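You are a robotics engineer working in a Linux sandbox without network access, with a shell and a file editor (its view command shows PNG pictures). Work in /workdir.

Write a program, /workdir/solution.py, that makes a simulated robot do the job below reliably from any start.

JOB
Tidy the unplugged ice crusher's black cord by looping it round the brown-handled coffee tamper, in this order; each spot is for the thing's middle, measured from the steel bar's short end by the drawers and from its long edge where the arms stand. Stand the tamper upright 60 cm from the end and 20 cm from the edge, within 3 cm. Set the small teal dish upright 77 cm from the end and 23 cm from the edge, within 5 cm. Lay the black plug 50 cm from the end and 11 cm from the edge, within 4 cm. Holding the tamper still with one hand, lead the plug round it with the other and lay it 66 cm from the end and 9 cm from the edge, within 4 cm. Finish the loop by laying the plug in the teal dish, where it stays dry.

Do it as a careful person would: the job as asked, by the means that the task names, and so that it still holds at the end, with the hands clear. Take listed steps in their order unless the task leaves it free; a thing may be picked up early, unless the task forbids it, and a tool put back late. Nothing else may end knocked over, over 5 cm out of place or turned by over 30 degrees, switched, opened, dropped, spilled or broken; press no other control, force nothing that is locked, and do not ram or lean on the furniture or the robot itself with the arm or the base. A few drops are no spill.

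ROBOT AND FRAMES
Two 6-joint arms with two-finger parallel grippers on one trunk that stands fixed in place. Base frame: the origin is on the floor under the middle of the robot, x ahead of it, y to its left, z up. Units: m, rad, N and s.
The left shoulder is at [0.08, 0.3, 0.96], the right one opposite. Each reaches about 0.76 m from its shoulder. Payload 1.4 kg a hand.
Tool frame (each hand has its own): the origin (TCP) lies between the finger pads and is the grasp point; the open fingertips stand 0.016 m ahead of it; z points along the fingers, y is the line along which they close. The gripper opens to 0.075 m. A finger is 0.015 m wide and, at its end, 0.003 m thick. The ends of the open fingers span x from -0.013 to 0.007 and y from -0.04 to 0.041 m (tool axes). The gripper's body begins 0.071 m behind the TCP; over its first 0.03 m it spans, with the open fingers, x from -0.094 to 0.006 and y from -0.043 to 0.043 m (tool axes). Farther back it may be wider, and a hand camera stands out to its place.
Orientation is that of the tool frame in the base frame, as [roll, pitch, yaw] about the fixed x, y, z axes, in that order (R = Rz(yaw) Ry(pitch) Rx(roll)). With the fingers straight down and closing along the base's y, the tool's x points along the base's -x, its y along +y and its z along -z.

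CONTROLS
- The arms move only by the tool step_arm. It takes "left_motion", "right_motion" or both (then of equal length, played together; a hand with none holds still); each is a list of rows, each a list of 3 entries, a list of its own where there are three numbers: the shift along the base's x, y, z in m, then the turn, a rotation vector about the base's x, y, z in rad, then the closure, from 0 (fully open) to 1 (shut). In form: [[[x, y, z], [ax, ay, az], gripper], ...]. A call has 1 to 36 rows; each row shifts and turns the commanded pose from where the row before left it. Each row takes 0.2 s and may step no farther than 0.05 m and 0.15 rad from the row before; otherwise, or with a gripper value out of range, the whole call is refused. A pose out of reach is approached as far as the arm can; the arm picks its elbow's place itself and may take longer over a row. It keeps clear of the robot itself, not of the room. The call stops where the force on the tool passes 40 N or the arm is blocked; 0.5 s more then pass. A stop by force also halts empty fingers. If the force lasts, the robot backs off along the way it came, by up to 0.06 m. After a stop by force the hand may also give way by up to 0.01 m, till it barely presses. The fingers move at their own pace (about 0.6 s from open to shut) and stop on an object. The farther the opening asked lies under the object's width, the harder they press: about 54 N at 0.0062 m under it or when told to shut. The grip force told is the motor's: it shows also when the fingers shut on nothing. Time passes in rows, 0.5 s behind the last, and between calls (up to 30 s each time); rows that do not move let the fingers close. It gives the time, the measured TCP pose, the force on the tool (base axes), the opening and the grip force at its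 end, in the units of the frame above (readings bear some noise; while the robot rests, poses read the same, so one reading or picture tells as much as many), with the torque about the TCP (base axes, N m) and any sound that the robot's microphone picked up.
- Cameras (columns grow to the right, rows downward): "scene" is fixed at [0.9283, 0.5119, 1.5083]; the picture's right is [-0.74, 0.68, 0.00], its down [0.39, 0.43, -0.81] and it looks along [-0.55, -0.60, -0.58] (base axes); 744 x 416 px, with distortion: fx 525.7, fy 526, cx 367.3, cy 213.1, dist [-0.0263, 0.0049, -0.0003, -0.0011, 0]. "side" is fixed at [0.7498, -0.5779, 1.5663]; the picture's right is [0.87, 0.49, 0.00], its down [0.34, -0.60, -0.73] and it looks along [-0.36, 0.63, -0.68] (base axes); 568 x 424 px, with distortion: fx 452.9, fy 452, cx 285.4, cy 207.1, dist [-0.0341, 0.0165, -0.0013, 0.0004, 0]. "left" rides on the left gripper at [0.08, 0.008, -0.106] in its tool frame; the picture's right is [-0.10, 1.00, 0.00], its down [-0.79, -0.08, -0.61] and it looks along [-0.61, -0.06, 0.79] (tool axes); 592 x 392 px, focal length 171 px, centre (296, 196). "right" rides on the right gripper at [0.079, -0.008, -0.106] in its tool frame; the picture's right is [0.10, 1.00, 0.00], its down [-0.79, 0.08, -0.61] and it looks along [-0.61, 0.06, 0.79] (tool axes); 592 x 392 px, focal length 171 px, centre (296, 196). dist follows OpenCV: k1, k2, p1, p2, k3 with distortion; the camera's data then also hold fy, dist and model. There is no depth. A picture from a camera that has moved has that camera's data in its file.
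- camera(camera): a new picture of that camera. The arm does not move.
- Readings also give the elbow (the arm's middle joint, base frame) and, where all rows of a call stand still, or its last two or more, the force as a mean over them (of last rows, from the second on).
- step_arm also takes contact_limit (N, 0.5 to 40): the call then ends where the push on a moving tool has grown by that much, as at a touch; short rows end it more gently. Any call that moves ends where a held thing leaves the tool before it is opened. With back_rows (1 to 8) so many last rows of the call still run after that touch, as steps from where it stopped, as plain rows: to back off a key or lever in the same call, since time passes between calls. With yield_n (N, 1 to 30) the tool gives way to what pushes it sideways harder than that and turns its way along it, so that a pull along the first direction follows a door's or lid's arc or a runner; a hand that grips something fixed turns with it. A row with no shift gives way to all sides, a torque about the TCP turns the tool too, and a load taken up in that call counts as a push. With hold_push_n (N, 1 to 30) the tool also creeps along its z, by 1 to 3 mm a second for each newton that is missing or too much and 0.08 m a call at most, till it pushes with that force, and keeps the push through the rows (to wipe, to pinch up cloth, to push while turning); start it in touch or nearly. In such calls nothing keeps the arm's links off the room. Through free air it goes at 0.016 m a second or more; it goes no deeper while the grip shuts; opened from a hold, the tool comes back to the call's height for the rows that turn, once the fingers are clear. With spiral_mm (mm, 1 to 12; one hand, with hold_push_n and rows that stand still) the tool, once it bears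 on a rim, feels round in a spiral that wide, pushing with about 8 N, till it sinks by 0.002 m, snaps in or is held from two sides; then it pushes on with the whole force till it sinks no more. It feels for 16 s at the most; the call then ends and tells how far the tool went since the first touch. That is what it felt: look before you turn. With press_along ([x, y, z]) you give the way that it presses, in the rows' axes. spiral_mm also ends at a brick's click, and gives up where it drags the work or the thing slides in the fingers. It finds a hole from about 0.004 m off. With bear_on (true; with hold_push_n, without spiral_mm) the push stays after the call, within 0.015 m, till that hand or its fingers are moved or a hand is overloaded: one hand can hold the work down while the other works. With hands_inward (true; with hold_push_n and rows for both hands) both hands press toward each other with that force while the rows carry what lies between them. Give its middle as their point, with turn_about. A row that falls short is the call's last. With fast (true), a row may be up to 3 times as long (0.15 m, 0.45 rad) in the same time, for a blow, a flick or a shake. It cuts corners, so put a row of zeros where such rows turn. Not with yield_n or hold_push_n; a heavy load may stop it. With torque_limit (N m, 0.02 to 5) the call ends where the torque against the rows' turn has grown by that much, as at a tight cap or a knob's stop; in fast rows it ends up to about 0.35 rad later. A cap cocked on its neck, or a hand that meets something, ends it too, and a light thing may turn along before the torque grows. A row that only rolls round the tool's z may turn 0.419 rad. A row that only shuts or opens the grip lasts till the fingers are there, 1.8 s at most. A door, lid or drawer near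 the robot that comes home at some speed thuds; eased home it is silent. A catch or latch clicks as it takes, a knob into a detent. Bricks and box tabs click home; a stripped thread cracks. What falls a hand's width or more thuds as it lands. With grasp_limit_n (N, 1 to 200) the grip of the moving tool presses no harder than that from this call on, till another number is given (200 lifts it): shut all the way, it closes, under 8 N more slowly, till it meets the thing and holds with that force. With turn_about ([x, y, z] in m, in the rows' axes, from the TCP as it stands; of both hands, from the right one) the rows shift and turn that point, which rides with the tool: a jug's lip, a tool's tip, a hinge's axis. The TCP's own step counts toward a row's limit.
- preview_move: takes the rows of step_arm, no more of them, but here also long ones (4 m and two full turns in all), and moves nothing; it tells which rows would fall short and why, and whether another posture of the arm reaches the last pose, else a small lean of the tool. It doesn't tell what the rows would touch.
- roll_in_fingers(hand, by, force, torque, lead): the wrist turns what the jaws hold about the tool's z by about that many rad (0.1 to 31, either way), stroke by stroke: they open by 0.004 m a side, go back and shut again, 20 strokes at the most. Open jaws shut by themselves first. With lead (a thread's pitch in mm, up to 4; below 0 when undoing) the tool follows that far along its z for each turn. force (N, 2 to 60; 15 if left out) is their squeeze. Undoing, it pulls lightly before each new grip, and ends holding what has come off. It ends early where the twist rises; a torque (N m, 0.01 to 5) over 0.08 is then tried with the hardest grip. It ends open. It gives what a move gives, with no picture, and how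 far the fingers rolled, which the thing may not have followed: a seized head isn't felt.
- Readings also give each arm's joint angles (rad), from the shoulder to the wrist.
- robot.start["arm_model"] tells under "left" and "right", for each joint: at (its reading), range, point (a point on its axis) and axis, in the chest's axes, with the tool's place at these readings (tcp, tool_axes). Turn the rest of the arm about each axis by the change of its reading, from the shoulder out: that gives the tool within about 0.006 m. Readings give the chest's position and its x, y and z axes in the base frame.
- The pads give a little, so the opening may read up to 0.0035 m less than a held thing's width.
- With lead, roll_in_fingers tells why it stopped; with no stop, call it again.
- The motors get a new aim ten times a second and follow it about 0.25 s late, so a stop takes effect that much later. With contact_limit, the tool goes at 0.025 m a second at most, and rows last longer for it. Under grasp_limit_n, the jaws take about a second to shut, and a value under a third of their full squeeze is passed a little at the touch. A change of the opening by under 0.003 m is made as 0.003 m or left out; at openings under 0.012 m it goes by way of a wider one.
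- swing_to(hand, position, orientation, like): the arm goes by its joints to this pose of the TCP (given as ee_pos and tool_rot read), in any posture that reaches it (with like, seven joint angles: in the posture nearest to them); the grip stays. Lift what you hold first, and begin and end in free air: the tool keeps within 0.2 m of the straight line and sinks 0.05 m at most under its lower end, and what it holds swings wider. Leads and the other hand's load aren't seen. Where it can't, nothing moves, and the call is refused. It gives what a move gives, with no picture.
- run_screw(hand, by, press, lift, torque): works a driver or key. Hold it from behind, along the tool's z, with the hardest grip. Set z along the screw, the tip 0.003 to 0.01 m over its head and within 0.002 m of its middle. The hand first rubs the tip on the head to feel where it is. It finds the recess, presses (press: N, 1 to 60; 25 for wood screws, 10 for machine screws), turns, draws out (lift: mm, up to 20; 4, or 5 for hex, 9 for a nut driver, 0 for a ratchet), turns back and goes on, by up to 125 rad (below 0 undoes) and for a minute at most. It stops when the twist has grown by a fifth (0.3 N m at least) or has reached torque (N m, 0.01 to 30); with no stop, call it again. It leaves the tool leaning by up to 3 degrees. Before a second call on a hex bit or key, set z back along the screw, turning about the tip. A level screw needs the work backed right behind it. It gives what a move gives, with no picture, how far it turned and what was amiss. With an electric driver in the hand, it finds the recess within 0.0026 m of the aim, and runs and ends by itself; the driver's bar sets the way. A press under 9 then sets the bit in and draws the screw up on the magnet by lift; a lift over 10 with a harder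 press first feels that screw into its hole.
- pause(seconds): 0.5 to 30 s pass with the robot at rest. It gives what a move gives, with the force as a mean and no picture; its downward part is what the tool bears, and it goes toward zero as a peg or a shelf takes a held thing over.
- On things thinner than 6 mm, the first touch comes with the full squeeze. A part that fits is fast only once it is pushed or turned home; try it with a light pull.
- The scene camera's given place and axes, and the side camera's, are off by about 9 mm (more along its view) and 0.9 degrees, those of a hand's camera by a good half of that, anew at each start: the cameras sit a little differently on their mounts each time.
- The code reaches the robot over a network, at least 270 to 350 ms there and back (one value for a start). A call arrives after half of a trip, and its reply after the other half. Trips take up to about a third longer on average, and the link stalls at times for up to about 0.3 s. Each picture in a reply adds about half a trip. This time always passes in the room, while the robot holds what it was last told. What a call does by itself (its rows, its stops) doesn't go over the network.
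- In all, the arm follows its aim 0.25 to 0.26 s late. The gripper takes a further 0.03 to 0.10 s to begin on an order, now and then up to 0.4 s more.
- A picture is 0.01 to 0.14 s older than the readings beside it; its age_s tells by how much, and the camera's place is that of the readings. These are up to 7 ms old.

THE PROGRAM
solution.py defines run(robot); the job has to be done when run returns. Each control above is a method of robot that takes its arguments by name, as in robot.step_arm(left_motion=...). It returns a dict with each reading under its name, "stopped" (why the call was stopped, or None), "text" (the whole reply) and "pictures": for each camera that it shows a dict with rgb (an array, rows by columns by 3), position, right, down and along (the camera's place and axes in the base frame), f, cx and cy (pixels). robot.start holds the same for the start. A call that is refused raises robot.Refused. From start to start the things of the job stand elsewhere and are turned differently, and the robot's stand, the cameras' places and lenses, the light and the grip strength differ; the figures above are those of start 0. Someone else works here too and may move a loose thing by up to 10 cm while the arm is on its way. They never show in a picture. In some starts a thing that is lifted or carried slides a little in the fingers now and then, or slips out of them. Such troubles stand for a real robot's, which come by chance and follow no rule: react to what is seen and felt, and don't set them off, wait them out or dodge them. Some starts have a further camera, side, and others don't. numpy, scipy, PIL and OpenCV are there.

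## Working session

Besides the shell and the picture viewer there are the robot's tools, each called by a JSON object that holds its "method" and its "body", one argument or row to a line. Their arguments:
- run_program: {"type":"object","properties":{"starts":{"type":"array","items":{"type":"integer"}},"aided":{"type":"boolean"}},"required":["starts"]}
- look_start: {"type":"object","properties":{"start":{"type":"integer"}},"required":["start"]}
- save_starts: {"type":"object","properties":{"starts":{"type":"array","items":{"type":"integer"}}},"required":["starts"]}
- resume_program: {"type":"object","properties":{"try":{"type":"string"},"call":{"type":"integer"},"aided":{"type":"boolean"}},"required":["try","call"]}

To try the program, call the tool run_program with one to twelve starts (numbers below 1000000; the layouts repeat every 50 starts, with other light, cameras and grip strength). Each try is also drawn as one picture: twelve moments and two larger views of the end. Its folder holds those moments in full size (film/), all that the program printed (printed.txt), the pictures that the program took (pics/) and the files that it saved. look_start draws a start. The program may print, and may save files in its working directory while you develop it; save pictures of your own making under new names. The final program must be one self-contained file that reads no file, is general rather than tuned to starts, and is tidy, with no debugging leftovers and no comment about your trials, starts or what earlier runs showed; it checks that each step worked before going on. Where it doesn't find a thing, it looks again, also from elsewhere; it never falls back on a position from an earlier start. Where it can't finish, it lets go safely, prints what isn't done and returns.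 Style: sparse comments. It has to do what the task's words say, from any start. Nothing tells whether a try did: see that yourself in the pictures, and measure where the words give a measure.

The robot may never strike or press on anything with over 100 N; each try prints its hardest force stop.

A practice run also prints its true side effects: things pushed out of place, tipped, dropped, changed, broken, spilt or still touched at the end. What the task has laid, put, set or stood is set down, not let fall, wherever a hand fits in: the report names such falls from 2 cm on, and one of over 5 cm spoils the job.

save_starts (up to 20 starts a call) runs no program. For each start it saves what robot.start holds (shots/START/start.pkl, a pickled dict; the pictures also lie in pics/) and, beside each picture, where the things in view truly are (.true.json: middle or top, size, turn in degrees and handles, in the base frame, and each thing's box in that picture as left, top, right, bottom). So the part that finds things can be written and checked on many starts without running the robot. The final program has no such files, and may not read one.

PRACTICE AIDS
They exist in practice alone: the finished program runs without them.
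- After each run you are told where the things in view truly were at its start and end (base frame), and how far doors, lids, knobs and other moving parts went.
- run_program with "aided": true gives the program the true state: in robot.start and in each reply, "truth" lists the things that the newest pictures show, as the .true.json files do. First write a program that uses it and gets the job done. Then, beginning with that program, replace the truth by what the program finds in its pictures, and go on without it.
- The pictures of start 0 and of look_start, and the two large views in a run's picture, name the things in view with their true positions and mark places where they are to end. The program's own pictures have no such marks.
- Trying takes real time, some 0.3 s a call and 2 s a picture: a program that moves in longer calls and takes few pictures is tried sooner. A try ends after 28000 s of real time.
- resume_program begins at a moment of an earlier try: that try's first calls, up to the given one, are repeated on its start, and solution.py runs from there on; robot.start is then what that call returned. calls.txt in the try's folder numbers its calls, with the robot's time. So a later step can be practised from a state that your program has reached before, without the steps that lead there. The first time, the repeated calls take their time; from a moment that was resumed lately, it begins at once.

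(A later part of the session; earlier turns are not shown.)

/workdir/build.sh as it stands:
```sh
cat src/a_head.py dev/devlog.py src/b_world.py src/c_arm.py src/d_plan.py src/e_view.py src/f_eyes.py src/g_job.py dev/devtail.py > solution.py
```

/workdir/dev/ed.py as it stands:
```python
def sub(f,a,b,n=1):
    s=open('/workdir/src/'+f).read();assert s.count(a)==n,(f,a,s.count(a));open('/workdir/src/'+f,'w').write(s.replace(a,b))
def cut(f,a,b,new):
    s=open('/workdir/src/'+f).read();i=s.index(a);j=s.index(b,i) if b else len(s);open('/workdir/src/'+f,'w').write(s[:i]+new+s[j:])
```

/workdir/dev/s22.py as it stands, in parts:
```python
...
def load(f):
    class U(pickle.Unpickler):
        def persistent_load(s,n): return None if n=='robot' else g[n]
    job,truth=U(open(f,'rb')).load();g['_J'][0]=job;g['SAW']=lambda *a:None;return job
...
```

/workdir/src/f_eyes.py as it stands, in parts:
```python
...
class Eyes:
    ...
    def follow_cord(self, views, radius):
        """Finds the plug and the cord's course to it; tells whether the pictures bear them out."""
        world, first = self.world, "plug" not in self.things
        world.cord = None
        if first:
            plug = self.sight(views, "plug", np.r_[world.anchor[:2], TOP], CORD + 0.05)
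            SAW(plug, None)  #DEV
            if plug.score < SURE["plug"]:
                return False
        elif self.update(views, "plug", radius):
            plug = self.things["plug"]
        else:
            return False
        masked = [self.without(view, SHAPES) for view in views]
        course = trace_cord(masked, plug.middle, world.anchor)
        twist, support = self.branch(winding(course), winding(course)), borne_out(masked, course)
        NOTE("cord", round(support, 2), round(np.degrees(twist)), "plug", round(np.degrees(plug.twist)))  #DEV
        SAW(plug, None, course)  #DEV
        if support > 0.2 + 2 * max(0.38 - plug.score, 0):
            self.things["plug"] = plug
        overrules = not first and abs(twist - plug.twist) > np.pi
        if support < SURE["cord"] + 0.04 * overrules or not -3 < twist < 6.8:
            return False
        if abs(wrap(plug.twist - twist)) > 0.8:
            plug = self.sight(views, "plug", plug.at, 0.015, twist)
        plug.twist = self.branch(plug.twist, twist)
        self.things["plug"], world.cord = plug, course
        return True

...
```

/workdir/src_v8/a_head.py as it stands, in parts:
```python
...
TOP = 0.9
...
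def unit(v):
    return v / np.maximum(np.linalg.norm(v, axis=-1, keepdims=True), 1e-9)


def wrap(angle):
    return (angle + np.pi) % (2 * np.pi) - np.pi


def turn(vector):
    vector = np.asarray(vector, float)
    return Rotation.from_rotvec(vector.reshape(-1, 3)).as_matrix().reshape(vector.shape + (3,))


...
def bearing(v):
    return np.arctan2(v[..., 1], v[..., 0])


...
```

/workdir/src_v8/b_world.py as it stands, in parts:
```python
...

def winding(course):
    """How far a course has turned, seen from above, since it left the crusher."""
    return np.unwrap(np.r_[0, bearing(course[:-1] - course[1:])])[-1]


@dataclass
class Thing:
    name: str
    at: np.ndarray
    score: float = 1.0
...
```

View /workdir/view/m.png

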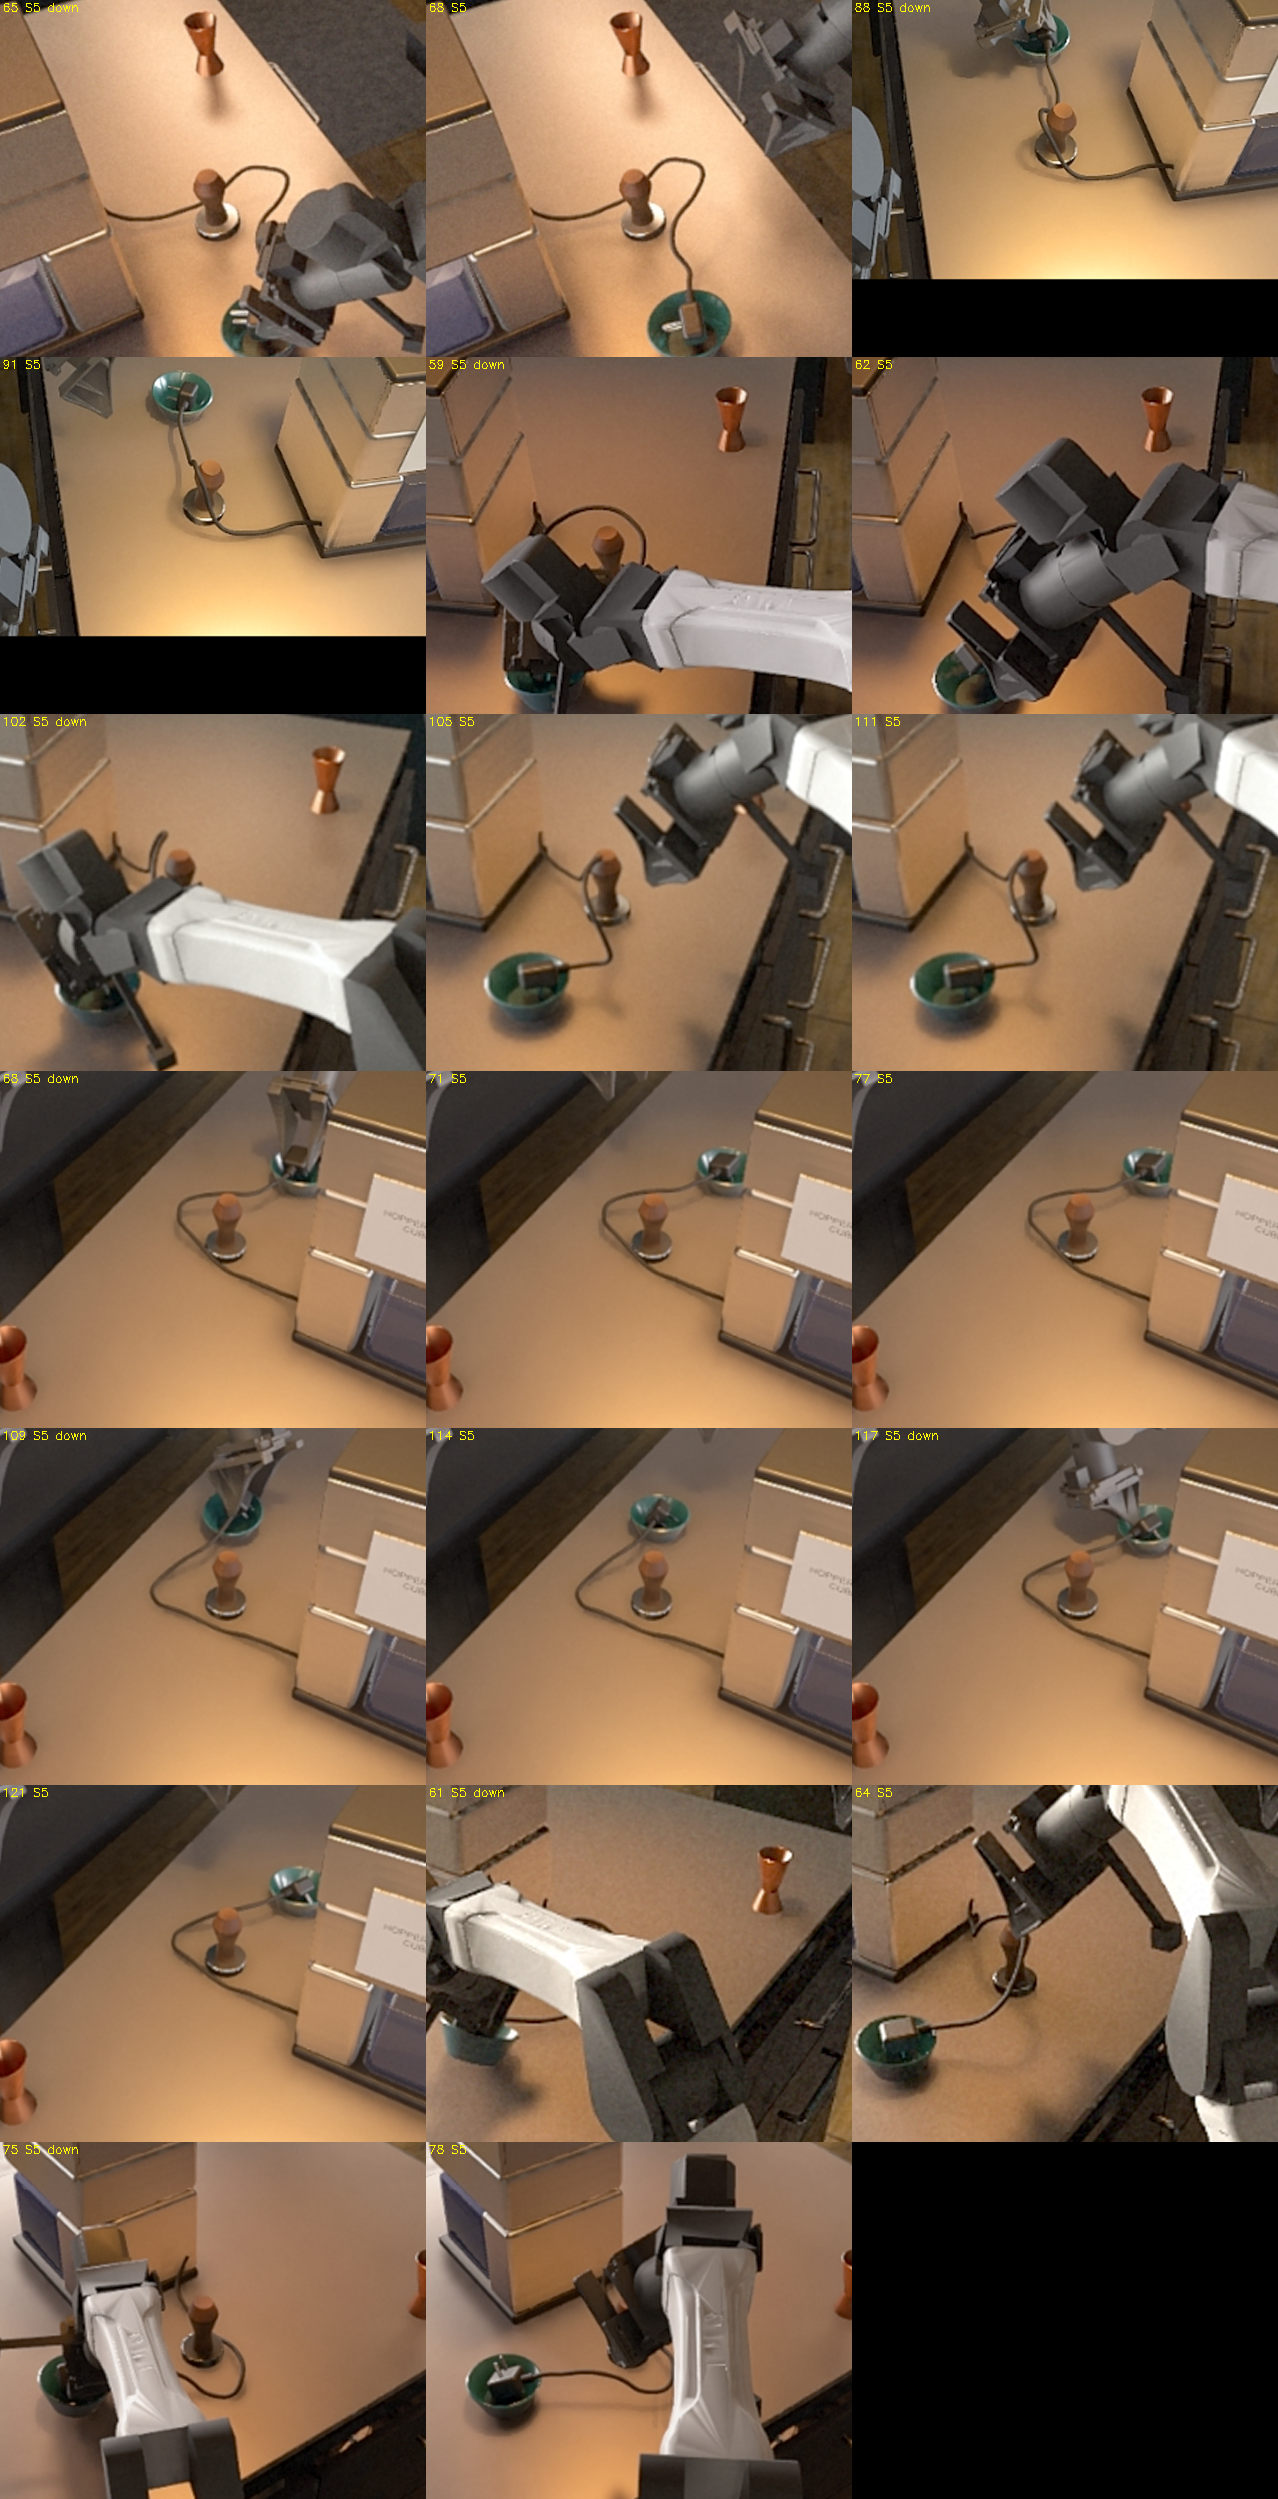

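```bash
cd /workdir && cat dev/s13.py; echo ------; cat dev/s14.py; echo -----; cat dev/s15.py; cd dev; python3 s13.py 042 2>&1 | cut -c1-260 | tail -30
```

```text
from pp import *
for run in sorted(sum((glob.glob(f'/workdir/runs/{a}*') for a in sys.argv[1:]),[])):
    L=pickle.load(open(run+'/log.pkl','rb'));C=pickle.load(open(run+'/cal.pkl','rb'));out={}
    for k in sorted(C):
        for s in C[k]['saw']:
            if s['course'] is not None: out[L[k][0]]=s
    T={t['name']:t for e in L for t in e[1].get('truth') or []};c=T['ice crusher cord']
    f=lambda t:' '.join('%3d'%z for z in 1000*(out[t]['course'][4:33:5,2]-TOP))+' tw%4d'%np.degrees(winding(out[t]['course'])) if t in out else '-'
    print(run[-3:],'bend',f('bend'),'| S4',f('S4'),'| end z',round(1000*(c['centre'][2]-TOP)),(1000*np.array(c.get('size',0))).round())
------
from pp import *
for run in sorted(sum((glob.glob(f'/workdir/runs/{a}*') for a in sys.argv[1:]),[])):
    L=pickle.load(open(run+'/log.pkl','rb'));out={}
    for e in L:
        T={t['name']:t for t in e[1].get('truth') or []}
        if 'ice crusher cord' in T and 'scene' in e[1]['pictures']: out[e[0]]=round(1000*(T['ice crusher cord']['centre'][2]-TOP))
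    print(run[-3:],' '.join('%3s'%out.get(t,'-') for t in ('start','hand0 down','hand0','hand1','bend taut','bend push','bend down','bend','S3 down','S3','S4 down','S4','S5 down','S5')))
print([t for e in L for t in e[1].get('truth') or [] if t['name']=='ice crusher plug'][-1])
-----
from pp import *
for run in sorted(sum((glob.glob(f'/workdir/runs/{a}*') for a in sys.argv[1:]),[])):
    L=pickle.load(open(run+'/log.pkl','rb'));C=pickle.load(open(run+'/cal.pkl','rb'));out={};tw={}
    for e in L:
        T={t['name']:t for t in e[1].get('truth') or []}
        if 'ice crusher plug' in T and 'scene' in e[1]['pictures']: out[e[0]]=T['ice crusher plug'].get('tilt',0)
    for k in sorted(C):
        for s in C[k]['saw']:
            if s['course'] is not None: tw[L[k][0]]=(round(np.degrees(s['twist'])),round(np.degrees(np.arctan2(s['axes'][2,0],s['axes'][2,2]))),round(np.degrees(np.arcsin(-s['axes'][2,1]))))
    print(run[-3:],' '.join('%3s'%out.get(t,'-') for t in ('start','hand0 down','hand0','hand1 down','hand1','bend taut','bend down','bend','S3','S4','S5')),*[tw.get(t,'') for t in('start','hand0','hand1','bend')])
253 bend  24  14  48  67  78  74 tw -35 | S4  10   3   3   4   9  22 tw -92 | end z 26 0
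254 bend  25  18  43  48  52  39 tw -52 | S4  21  19  41  43  48  32 tw -68 | end z 55 0
255 bend  12   6  41  69  34  21 tw -92 | S4  20  12  51  76  35  25 tw -92 | end z 47 0
262 bend  50  64  89  88  62  13 tw -92 | S4  41  65  90  85  54  12 tw -91 | end z 63 0
266 bend  31  39  91 131 135  97 tw -84 | S4  30  32  58  80  63  19 tw-132 | end z 69 0
277 bend  21   3   7  19  29  26 tw -19 | S4  21   4  15  26  32  29 tw -60 | end z 20 0
279 bend  49  62  82  67  31   3 tw -83 | S4  22  24  43  57  42  17 tw -91 | end z 73 0
283 bend  30  31  53  70  84  77 tw-132 | S4  25  16   9  14  23  32 tw-108 | end z 21 0
```

```bash
cd /workdir && S=256 python3 dev/sc.py 042_start279:start,hand,bend,S3,S4 042_start262:start,hand,bend,S3,S4
```

```text
(no output)
```

View /workdir/view/m.png

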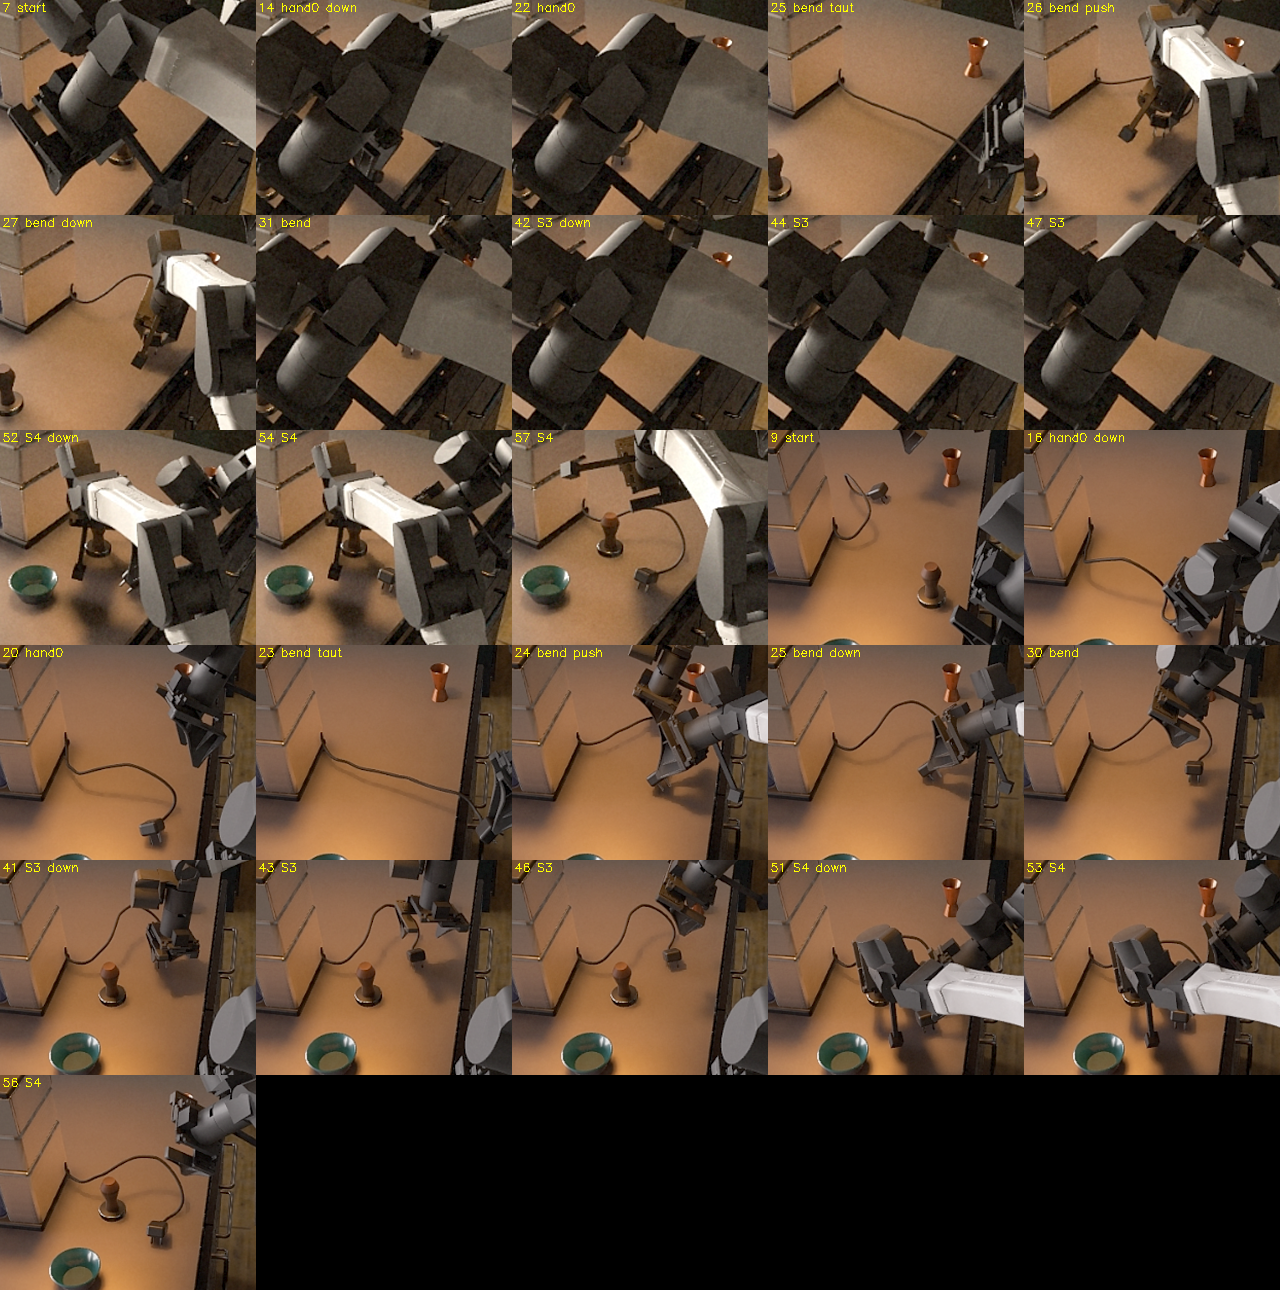

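```bash
cd /workdir/dev && cat > s31.py <<'EOF'
from pp import *
import re
rows=[]
for run in sorted(sum((glob.glob(f'/workdir/runs/{a}*') for a in sys.argv[1:]),[])):
    try: L=pickle.load(open(run+'/log.pkl','rb'));C=pickle.load(open(run+'/cal.pkl','rb'))
    except Exception: continue
    out={};tw={}
    for e in L:
        T={t['name']:t for t in e[1].get('truth') or []}
        if 'ice crusher cord' in T and 'scene' in e[1]['pictures']: out[e[0]]=round(1000*(T['ice crusher cord']['centre'][2]-TOP))
    for k in sorted(C):
        for s in C[k]['saw']:
            if s['course'] is not None: tw[L[k][0]]=(round(np.degrees(s['twist'])),round(np.degrees(np.arctan2(s['axes'][2,0],s['axes'][2,2]))))
    if 'S5' not in out or 'start' not in tw: continue
    n=int(run.split('start')[-1])
    rows.append((n%50,n,[out.get(t,-1) for t in('start','bend','S3','S4','S5 down','S5')],[tw[t] for t in tw if t[0]!='S']))
for r in sorted(rows): print('%2d %3d'%r[:2],' '.join('%3d'%x for x in r[2]),' '.join('%d/%d'%t for t in r[3]))
EOF
python3 s31.py 02[6-9] 03[0-5] 04
```

```text
 0 250  13  13  13  13  31  47 65/3 -7/-3 -80/-26
 1 151  10  16  16  15  27  27 219/2 -32/-52 -97/-90
 2 152  26  15  14  15  19  28 58/-2 43/0 -45/47 -80/55
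 3 203  30  37  28  21  26  29 -39/-2 286/13 190/-3 46/0 -14/66
 3 253  30  49  19  18  20  26 -34/3 291/67 93/80 -38/95
 4 254  51  38  52  30  44  55 -47/0 -172/91 1/94 -57/97
 4 254  51  44  33  33  45  47 -46/0 -170/90 -43/-76 11/93 16/89
 5 155  23  72  88  71  73  68 -82/-2 221/-28 52/-8 -54/8
 5 255  23  32  31  32  40  47 -69/1 230/-18 7/-2 -88/-73
 6 206  11  14  13  14  33  24 207/52 -22/-36 -95/-81
 7 157  13  37  38  33  54  36 34/0 -70/-2 -54/-90
 8 208  12  26  26  26  49  32 135/3 48/2 -83/-83
 8 258  12  25  25  25  32  42 136/6 28/0 -98/-85
 9 209  15  26  27  24  35  30 86/-11 -34/72 -64/-60
10 260  15  32  31  32  41  44 157/0 56/1 -81/-73
11 211  13  42  45  39  47  40 13/2 -63/-6 -54/-95
12 262  53  52  55  52  63  63 -11/-4 -107/-29 -88/-10
13 263  16  42  46  37  31  36 44/0 -32/-4 -46/-95
14 214  15  11  11  10  17  19 154/-10 -19/2 -48/-1
15 215  16  17  17  16  22  20 -57/5 -79/-2 -83/-2
15 265  16  18  18  17  22  19 -60/-1 -70/-8 -72/-2
16 266  62  86  77  42  71  69 22/1 -42/-4 -44/-8 -51/-7 -80/-56 -115/-21
17 267  14  15  16  15  46  52 244/-22 102/-27 -12/-79 -90/179
18 218  15  32  30  31  51  43 128/2 23/2 -74/-72
18 268  15  34  32  33  41  48 128/-8 34/-3 -78/-71
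19 219  14  11  11  16  29  25 161/-5 -8/-2 -83/-7
20 170  13  11  11  11  23  17 222/-3 109/-43 13/-44 -69/-43
21 221  10  10  10  10  17  25 -69/-1 -80/-28 -65/-2
22 222  15  32  29  26  37  33 103/3 -38/0 -74/-49
23 223  14  64  61  63  68  62 124/0 -50/-3 -103/2
24 224  15  14  14  26  37  41 211/-3 0/0 -73/-6
25 225  15  71  65  70  75  70 155/3 131/9 -64/-2 -84/-3
26 226  14  37  37  33  34  34 68/4 -36/-6 -57/-96
27 177  17  17  18  17  28  24 -51/-6 143/-2 187/3 63/-3 -66/-37
27 277  17  24  24  22  19  20 -44/0 246/-7 81/0 -16/-8
28 228   9  10  10  10  13  21 -75/4 -90/7 -78/2 -63/-6
29 279  62  44  48  41  48  73 34/3 -73/16 -67/-2
30 230  12  12  12  13  27  41 235/2 12/-3 -63/-4
31 231  14  46  47  36  36  61 170/-4 57/53 -16/-10 -87/91
32 232  14  15  16  21  32  39 173/-1 1/-3 -58/-4
33 233  14  68  97  69  77  72 139/-5 -53/-3 -79/-5
33 283  14  56  53  19  22  21 138/-6 -52/-4 -113/7
34 234  14  34  42  32  42  35 49/-1 -51/1 -82/-34
35 235  15  40  42  38  37  38 54/2 -29/64 -43/-92
36 236  16  31  36  28  52  44 134/2 23/1 14/-60
37 237  15  14  14  13  16  16 17/0 -53/0 -60/-4
38 238  14  34  35  31  36  33 30/-9 -59/46 -92/-52
39 239  14  26  25  19  25  24 94/4 -25/0 -89/-34
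40 240  15  18  19  17  24  24 49/-8 -43/-1 -92/2
41 241  16  21  17  17  23  24 98/1 -25/-7 -77/-46
42 242  16  14  16  14  18  19 -15/-1 -73/42 -77/-4
43 243   9  12  12  10  14  16 239/-3 -90/21 -82/19 -82/-5
44 244  11  27  28  27  35  36 184/1 -2/6 -68/-74
45 295  13  37  36  33  45  47 74/-2 73/4 70/1 35/-5 -59/-5 -40/-90
46 196  52  77  78  61  79  80 -17/4 275/51 162/42 132/-3 82/-27 -53/-72
46 296  52  82  41  39  37  43 -17/3 278/0 232/-8 25/102 -208/-103
47 247  16  22  22  21  28  23 192/-5 -29/-61 -78/-69
48 248  14  17  17  16  21  23 -76/8 -86/32 -91/7
49 249  14  18  17  15  22  22 151/0 -1/-7 -67/-63
```

```bash
cd /workdir/dev && cat > s32.py <<'EOF'
from pp import *
rows=[]
def geo(c):
    c=ndimage.gaussian_filter1d(c,1,axis=0,mode='nearest');t=unit(np.diff(c,axis=0));t=np.vstack([[-1,0,0],t]);yaw=np.unwrap(bearing(-t))
    return np.degrees(((t[1:,2]+t[:-1,2])/2*np.diff(yaw)).sum())
for run in sorted(sum((glob.glob(f'/workdir/runs/{a}*') for a in sys.argv[1:]),[])):
    try: L=pickle.load(open(run+'/log.pkl','rb'));C=pickle.load(open(run+'/cal.pkl','rb'))
    except Exception: continue
    z=[round(1000*(t['centre'][2]-TOP)) for e in L for t in e[1].get('truth') or [] if t['name']=='ice crusher cord'][:1];o={}
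    for k in sorted(C):
        for s in C[k]['saw']:
            if s['course'] is not None and L[k][0][0]!='S': c=s['course'];o[L[k][0]]='(%s w%d G%d h%d m%d)'%(L[k][0][0]+L[k][0][-1],np.degrees(winding(c)),geo(c),1000*(c[:,2].max()-TOP),1000*(c[:,2].mean()-TOP))
    n=int(run.split('start')[-1])
    if z and 'start' in o: rows.append((n%50,n,z[0],list(o.values())))
for r in sorted(rows):
    if r[2]>16: print(*r[:3],*r[3])
print([r[3][0][4:-1] for r in sorted(rows) if r[2]<=16])
EOF
python3 s32.py 02[6-9] 03[0-5] 04
```

```text
2 152 26 (st w-299 G67 h61 m30) (h0 w44 G-146 h77 m40) (h1 w-27 G-35 h54 m26) (bd w-83 G-31 h54 m17)
3 153 30 (st w324 G-74 h67 m31) (h0 w219 G20 h43 m12) (h1 w211 G9 h39 m15) (h2 w187 G-122 h80 m46) (h3 w172 G-138 h86 m49) (h4 w-388 G63 h50 m23)
3 203 30 (st w324 G-86 h66 m33) (h0 w283 G-70 h56 m29) (h1 w187 G-112 h86 m46) (h2 w28 G-73 h79 m40) (bd w-11 G-43 h51 m39)
3 253 30 (st w324 G-67 h49 m26) (h0 w292 G21 h38 m10) (h1 w68 G34 h43 m10) (bd w-35 G-58 h82 m51)
4 154 51 (st w-51 G201 h88 m49)
4 204 51 (st w-44 G264 h95 m54) (h0 w-44 G235 h96 m54) (h1 w124 G95 h45 m32) (h2 w-51 G202 h95 m55) (h3 w332 G-101 h98 m56) (h4 w-27 G-173 h73 m39) (h5 w131 G98 h50 m33) (h6 w-51 G-144 h73 m34)
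4 254 51 (st w-60 G183 h90 m52) (h0 w187 G9 h37 m13) (h1 w3 G-3 h67 m36) (bd w-52 G-45 h53 m36)
4 254 51 (st w-60 G196 h88 m50) (h0 w188 G-4 h28 m13) (h1 w140 G-12 h32 m15) (h2 w3 G20 h56 m31) (bd w27 G-39 h66 m42)
5 155 23 (st w276 G-24 h47 m19) (h0 w220 G-59 h54 m34) (h1 w52 G-11 h94 m55) (bd w-67 G-38 h104 m75)
5 255 23 (st w267 G-46 h45 m21) (h0 w227 G-24 h49 m24) (h1 w-4 G-13 h43 m20) (bd w-92 G-73 h69 m31)
12 162 53 (st w-19 G166 h90 m53) (h0 w-132 G104 h74 m49) (bd w-76 G112 h93 m50)
12 262 53 (st w-19 G175 h99 m56) (h0 w-107 G112 h79 m51) (bd w-92 G104 h94 m54)
16 266 62 (st w27 G229 h113 m67) (h0 w-44 G181 h68 m38) (h1 w-44 G151 h99 m54) (h2 w-60 G187 h73 m31) (h3 w-84 G84 h110 m55) (bd w-84 G78 h140 m81)
27 177 17 (st w308 G-48 h42 m12) (h0 w308 G-39 h44 m16) (h1 w187 G4 h49 m22) (h2 w59 G10 h41 m16) (bd w-67 G-68 h42 m18)
27 277 17 (st w308 G-48 h43 m11) (h0 w251 G-17 h43 m26) (h1 w51 G33 h46 m17) (bd w-19 G-57 h43 m20)
29 279 62 (st w27 G226 h109 m66) (h0 w-75 G136 h58 m30) (bd w-83 G94 h82 m45)
46 196 52 (st w340 G-54 h96 m52) (h0 w404 G-76 h50 m27) (h1 w323 G-84 h59 m34) (h2 w267 G-69 h55 m31) (h3 w339 G-93 h56 m33) (bd w-412 G-131 h142 m80)
46 246 52 (st w340 G-48 h103 m54) (h0 w332 G-76 h85 m43) (h1 w316 G-61 h88 m45) (h2 w324 G-94 h83 m39) (h3 w283 G-121 h83 m45) (h4 w276 G-167 h97 m59) (h5 w-100 G153 h62 m33) (h6 w259 G-173 h101 m58)
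46 296 52 (st w340 G-46 h99 m54) (h0 w268 G-39 h96 m59) (h1 w123 G48 h88 m42) (h2 w0 G25 h103 m52) (bd w-204 G119 h117 m83)
['w67 G-1 h41 m14', 'w211 G4 h35 m7', 'w203 G-2 h37 m7', 'w35 G-63 h43 m18', 'w131 G-2 h45 m17', 'w124 G1 h30 m9', 'w84 G-3 h47 m10', 'w156 G-7 h34 m10', 'w12 G-61 h40 m21', 'w44 G-14 h47 m17', 'w156 G0 h45 m18', 'w-60 G-68 h40 m13', 'w-60 G-65 h34 m14', 'w300 G-55 h53 m22', 'w123 G-13 h34 m13', 'w123 G-11 h43 m15', 'w156 G20 h42 m13', 'w219 G9 h38 m10', 'w-76 G-68 h40 m8', 'w100 G-6 h38 m15', 'w124 G8 h36 m8', 'w211 G0 h44 m13', 'w156 G7 h40 m15', 'w67 G-14 h42 m18', 'w-76 G-60 h42 m13', 'w235 G6 h43 m14', 'w171 G-13 h41 m15', 'w171 G-2 h41 m12', 'w140 G11 h39 m13', 'w140 G13 h35 m14', 'w140 G13 h38 m16', 'w44 G-30 h43 m14', 'w44 G-31 h46 m14', 'w52 G-13 h43 m20', 'w131 G-23 h52 m22', 'w131 G-7 h51 m20', 'w19 G-84 h45 m17', 'w27 G-44 h42 m22', 'w92 G3 h38 m14', 'w43 G2 h42 m18', 'w100 G-5 h40 m13', 'w-28 G-81 h45 m14', 'w92 G25 h39 m13', 'w-124 G-61 h43 m7', 'w180 G15 h34 m10', 'w67 G-24 h37 m14', 'w67 G-40 h39 m13', 'w187 G9 h37 m14', 'w-92 G-76 h41 m14', 'w155 G14 h32 m11']
```

```bash
cd /workdir && S=320 R=.22 N=3 python3 dev/zc.py 042_start262:start 042_start266:start 042_start279:start 042_start254:start
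```

```text
(no output)
```

View /workdir/view/m.png

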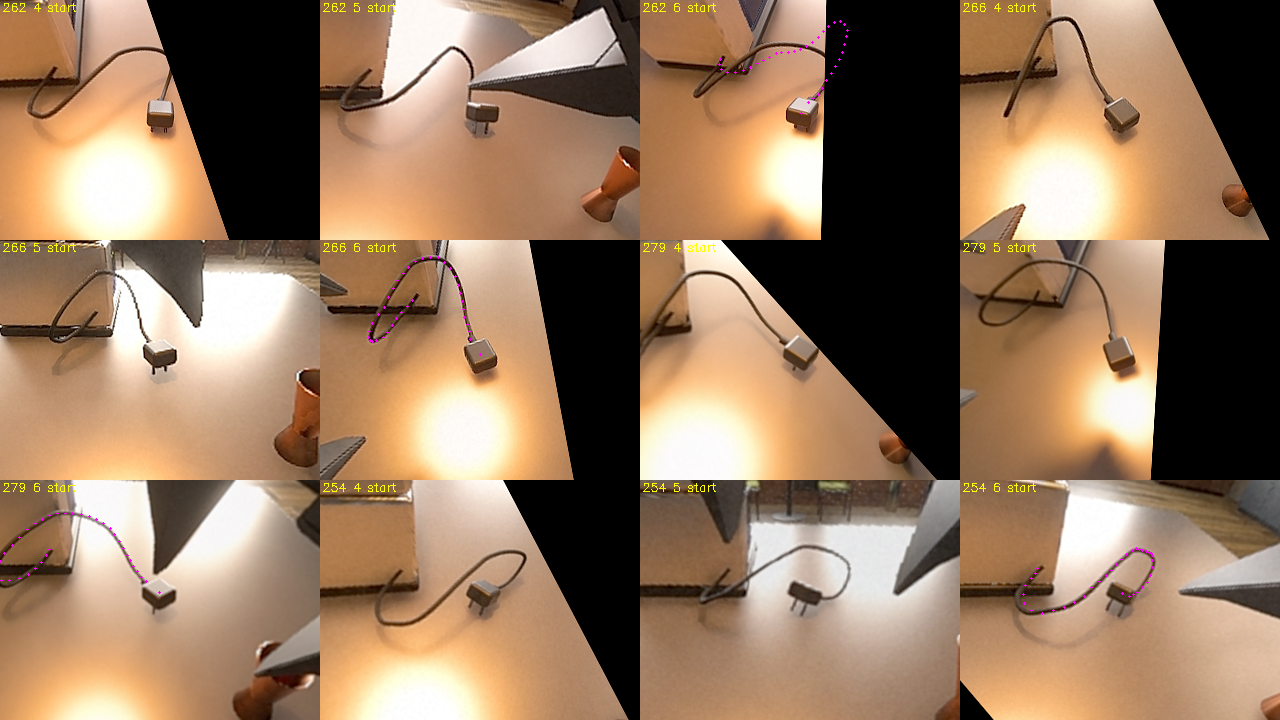

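```bash
cd /workdir && cat > /tmp/e.py <<'EOF'
import sys;sys.path.insert(0,'/workdir/dev')
from ed import *
cut('b_world.py','def winding(course):','@dataclass','''def winding(course):
    """How far a course has turned, seen from above, since it left the crusher; a coil that stands on edge counts as a turn."""
    ways = np.vstack([[1, 0, 0], -unit(np.diff(ndimage.gaussian_filter1d(course, 1, axis=0, mode="nearest"), axis=0))])
    turns = wrap(np.diff(bearing(ways)))
    coiled = turns @ (ways[1:, 2] + ways[:-1, 2]) / -2 > 2.1 and turns.sum() < 1.2
    return turns.sum() + 2 * np.pi * coiled


''')
sub('f_eyes.py','-3 < twist < 6.8','-3 < twist < 7.5')
EOF
python3 /tmp/e.py && sh build.sh && sh dev/n.sh 042_start255 | sed -n '1,60p' | cut -c1-120; sh dev/n.sh 042_start277 | sed -n '/== S5/,$p' | cut -c1-120
```

```text
lips [array([ 0.414     , -0.02670354,  0.9       ]), array([ 0.411     , -0.60910698,  0.9       ]), array([ 0.42     ,
edges err [-5.  4.]
saw 3 tamper 0.39 [108 690] was None  err [ 1. -1.]
saw 3 dish 0.46 [257 969] was None  err [ 0. -1.]
saw 3 jigger 0.63 [100 288] was None  err [-0. -1.]
== start call 8
saw 6 plug 0.48 [254 497] was None -82 err [ 2. -1.]
cord 0.56 276 plug -82
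saw 6 plug 0.48 [254 497] was None -82 err [ 2. -1.]
start [254 497] th 278 true [247 502  19]
== park call 17
plan tamper left 0.001 tilt 46.0 y [0.242 0.97  0.   ]
saw 8 tamper 0.33 [111 693] was [108 690]  err [4. 2.]
saw 11 tamper 0.45 [238 840] was [244 839]  err [-3.  6.]
== hand0 call 36
twists [278. 268. 168. 178. 178. 188. 198. 198.] lean [ 0.  0. 32. 46. 47. 33. 10. 10.] 60.758
way fails
way fails
way fails
way fails
twists [131. 131.  71.  71.] lean [0. 0. 8. 8.] 6.997
bite 24 42.997
twists [92. 92. 42. 42.] lean [ 0.  0. 10. 10.] 1.383
bite 21 39.183
twists [66. 66. 36. 36.] lean [0. 0. 0. 0.] 0.578
bite 18 40.178
twists [66. 66. 36. 36.] lean [0. 0. 0. 0.] 3.073
bite 15 44.473
twists [48. 48. 38. 38.] lean [0. 0. 6. 6.] 7.376
bite 12 50.576
twists [278. 268. 168. 178. 178. 188. 198. 198.] lean [ 0.  0. 32. 46. 47. 33. 10. 10.] 60.758
way fails
way fails
way fails
way fails
twists [131. 131.  71.  71.] lean [0. 0. 8. 8.] 6.997
bite 24 42.997
twists [92. 92. 42. 42.] lean [ 0.  0. 10. 10.] 1.383
bite 21 39.183
twists [66. 66. 36. 36.] lean [0. 0. 0. 0.] 0.578
bite 18 40.178
twists [66. 66. 36. 36.] lean [0. 0. 0. 0.] 3.073
bite 15 44.473
twists [48. 48. 38. 38.] lean [0. 0. 6. 6.] 7.376
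bite 12 50.576
plan plug right 39.183 tilt 20.0 y [-0.932 -0.119 -0.342]
saw 12 plug 0.42 [262 497] was [254 497] 276 err [10. -1.]
saw 15 plug 0.2 [143 490] was [186 511] 234 err [-41. -15.]
overhang 0.25 [0.015 0.221]
saw 16 plug 0.26 [237 537] was [186 511] 241 err [ 5. 11.]
overhang 0.25 [0.015 0.221]
saw 17 plug 0.23 [205 593] was [186 511] 197 err [-20.  56.]
overhang 0.25 [0.015 0.221]
saw 18 plug 0.24 [233 515] was [186 511] 261 err [6. 9.]
overhang 0.25 [0.015 0.221]
saw 19 plug 0.3 [232 497] was [186 511] 271 err [ 5. -9.]
overhang 0.25 [0.015 0.221]
saw 20 plug 0.29 [231 499] was [186 511] 286 err [ 4. -7.]
lips [array([ 0.415     , -0.02413072,  0.9       ]), array([ 0.418     , -0.60779981,  0.9       ]), array([ 0.419     
edges err [-3.  4.]
== S5 call 263
twists [ -54.  -64.  -94. -104. -104.] lean [0. 0. 0. 0. 0.] 0.922
plan plug left 0.922 tilt 56.0 y [0.653 0.745 0.135]
saw 66 plug 0.47 [ 83 666] was [ 85 666] -50 err [ 1. -3.]
saw 69 tamper 0.51 [191 598] was [200 598]  err [ 0. -4.]
saw 69 dish 0.32 [222 776] was [224 777]  err [-4. -2.]
saw 70 plug 0.31 [205 774] was None -95 err [-18.  -1.]
S5 [205 774] th -95 true [225 772  27] tamper [193 599] dish [228 775]
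saw 73 plug 0.33 [194 778] was [205 774] -87 err [-29.   3.]
cord 0.24 -76 plug -87
saw 73 plug 0.33 [194 778] was None -87 err [-29.   3.]
saw 74 plug 0.3 [137 627] was [194 778] -63 err [ -86. -148.]
saw 75 plug 0.29 [206 778] was [194 778] -97 err [-17.   3.]
saw 76 plug 0.23 [151 640] was [194 778] -69 err [ -72. -135.]
S5 [194 778] th -87 true [225 772  27] tamper [193 599] dish [228 775]
twists [ -87.  -87.  -87. -117. -117.] lean [0. 0. 0. 6. 6.] 0.777
plan plug left 0.777 tilt 28.0 y [ 0.938 -0.032  0.346]
saw 78 plug 0.23 [220 792] was [194 778] -96 err [-3. 17.]
overhang 0.25 [0.015 0.224]
saw 79 plug 0.26 [182 745] was [194 778] -95 err [-41. -30.]
overhang 0.25 [0.015 0.224]
saw 80 plug 0.31 [206 778] was [194 778] -86 err [-17.   3.]
saw 82 plug 0.27 [200 828] was [206 778] -93 err [-23.  53.]
overhang 0.25 [0.015 0.224]
saw 83 plug 0.25 [193 749] was [206 778] -110 err [-30. -26.]
overhang 0.25 [0.015 0.224]
saw 84 plug 0.32 [209 774] was [206 778] -91 err [-14.  -1.]
twists [ -91.  -91.  -91. -111. -111.] lean [0. 0. 0. 0. 0.] 2.844
plan plug left 2.844 tilt 56.0 y [-0.01   1.    -0.014]
saw 85 plug 0.22 [162 779] was [209 774] -103 err [-61.   4.]
overhang 0.25 [0.015 0.224]
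saw 86 plug 0.24 [201 792] was [209 774] -89 err [-22.  17.]
overhang 0.25 [0.015 0.224]
saw 87 plug 0.32 [212 775] was [209 774] -89 err [-11.   0.]
saw 89 plug 0.32 [180 739] was [212 775] -105 err [-43. -36.]
twists [-105. -105.  -95. -105. -105.] lean [ 0.  0.  0. 19.  9.] 2.213
plan plug left 2.213 tilt 56.0 y [ 0.991  0.077 -0.114]
saw 90 plug 0.24 [179 674] was [180 739] -82 err [ -44. -101.]
overhang 0.047 [0.015 0.806]
saw 91 plug 0.28 [180 678] was [180 739] -85 err [-43. -97.]
overhang 0.25 [0.015 0.224]
saw 92 plug 0.35 [137 630] was [180 739] -108 err [ -86. -145.]
twists [-108. -108.  -98. -118. -118.] lean [0. 0. 0. 0. 0.] 2.496
plan plug left 2.496 tilt 56.0 y [ 0.731  0.585 -0.352]
saw 93 plug 0.23 [134 621] was [137 630] -130 err [ -89. -154.]
overhang 0.25 [0.015 0.658]
saw 94 plug 0.26 [130 652] was [137 630] -61 err [ -93. -123.]
overhang 0.25 [0.015 0.654]
saw 95 plug 0.29 [171 641] was [137 630] -133 err [ -52. -134.]
overhang 0.25 [0.015 0.704]
saw 96 plug 0.31 [165 641] was [137 630] -127 err [ -58. -134.]
twists [-127. -117.  -97. -117. -117.] lean [0. 0. 0. 0. 0.] 3.221
plan plug left 3.221 tilt 52.0 y [ 0.855  0.373 -0.361]
saw 97 plug 0.17 [204 697] was [165 641] -101 err [-19. -78.]
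overhang 0.25 [0.015 0.644]
saw 98 plug 0.26 [167 685] was [165 641] -126 err [-56. -90.]
overhang 0.25 [0.015 0.224]
saw 99 plug 0.38 [167 636] was [165 641] -140 err [ -56. -139.]
saw 101 plug 0.21 [155 649] was [167 636] -120 err [ -71. -130.]
overhang 0.25 [0.015 0.644]
saw 102 plug 0.29 [158 597] was [167 636] -109 err [ -68. -182.]
overhang 0.25 [0.015 0.224]
saw 103 plug 0.29 [212 767] was [167 636] -108 err [-14. -12.]
overhang 0.25 [0.015 0.224]
saw 104 plug 0.28 [174 656] was [167 636] -149 err [ -52. -123.]
overhang 0.25 [0.015 0.224]
saw 105 plug 0.36 [223 777] was [167 636] -101 err [-3. -2.]
twists [-101. -101. -101. -111. -111.] lean [0. 1. 0. 2. 0.] 4.584
plan plug left 4.584 tilt 32.0 y [ 0.2    0.961 -0.192]
saw 106 plug 0.36 [240 770] was [223 777] -107 err [14. -9.]
twists [-107.  -97.  -97. -117. -117.] lean [0. 0. 0. 0. 0.] 4.581
plan plug left 4.581 tilt 36.0 y [ 0.312  0.91  -0.274]
saw 107 plug 0.45 [239 768] was [240 770] -99 err [ 13. -11.]
saw 110 tamper 0.42 [189 604] was [191 598]  err [-2.  2.]
saw 110 dish -0.11 [233 786] was [222 776]  err [104.  35.]
saw 111 dish -0.12 [185 773] was [222 776]  err [56. 22.]
saw 112 dish 0.39 [127 747] was [222 776]  err [-2. -4.]
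saw 113 plug 0.25 [121 686] was None -109 err [-10. -70.]
rim 0.69 inside 1.435 support 0.31
S5 [147 755] th -89 true [133 753  25] tamper [193 599] dish [131 748]
plan dish left 0.002 tilt 24.0 y [ 0.859 -0.312  0.407]
saw 115 dish 0.5 [129 749] was [127 747]  err [ 0. -2.]
saw 118 dish 0.45 [230 762] was [226 775]  err [ 1. -3.]
saw 119 tamper 0.52 [199 601] was [189 604]  err [ 8. -1.]
saw 119 dish 0.31 [232 765] was [230 762]  err [ 3. -0.]
saw 120 plug 0.37 [232 757] was None -108 err [-2.  1.]
rim 0.876 inside 1.308 support 0.298
S5 true [236 753  26] tamper [193 599] dish [231 762]
```

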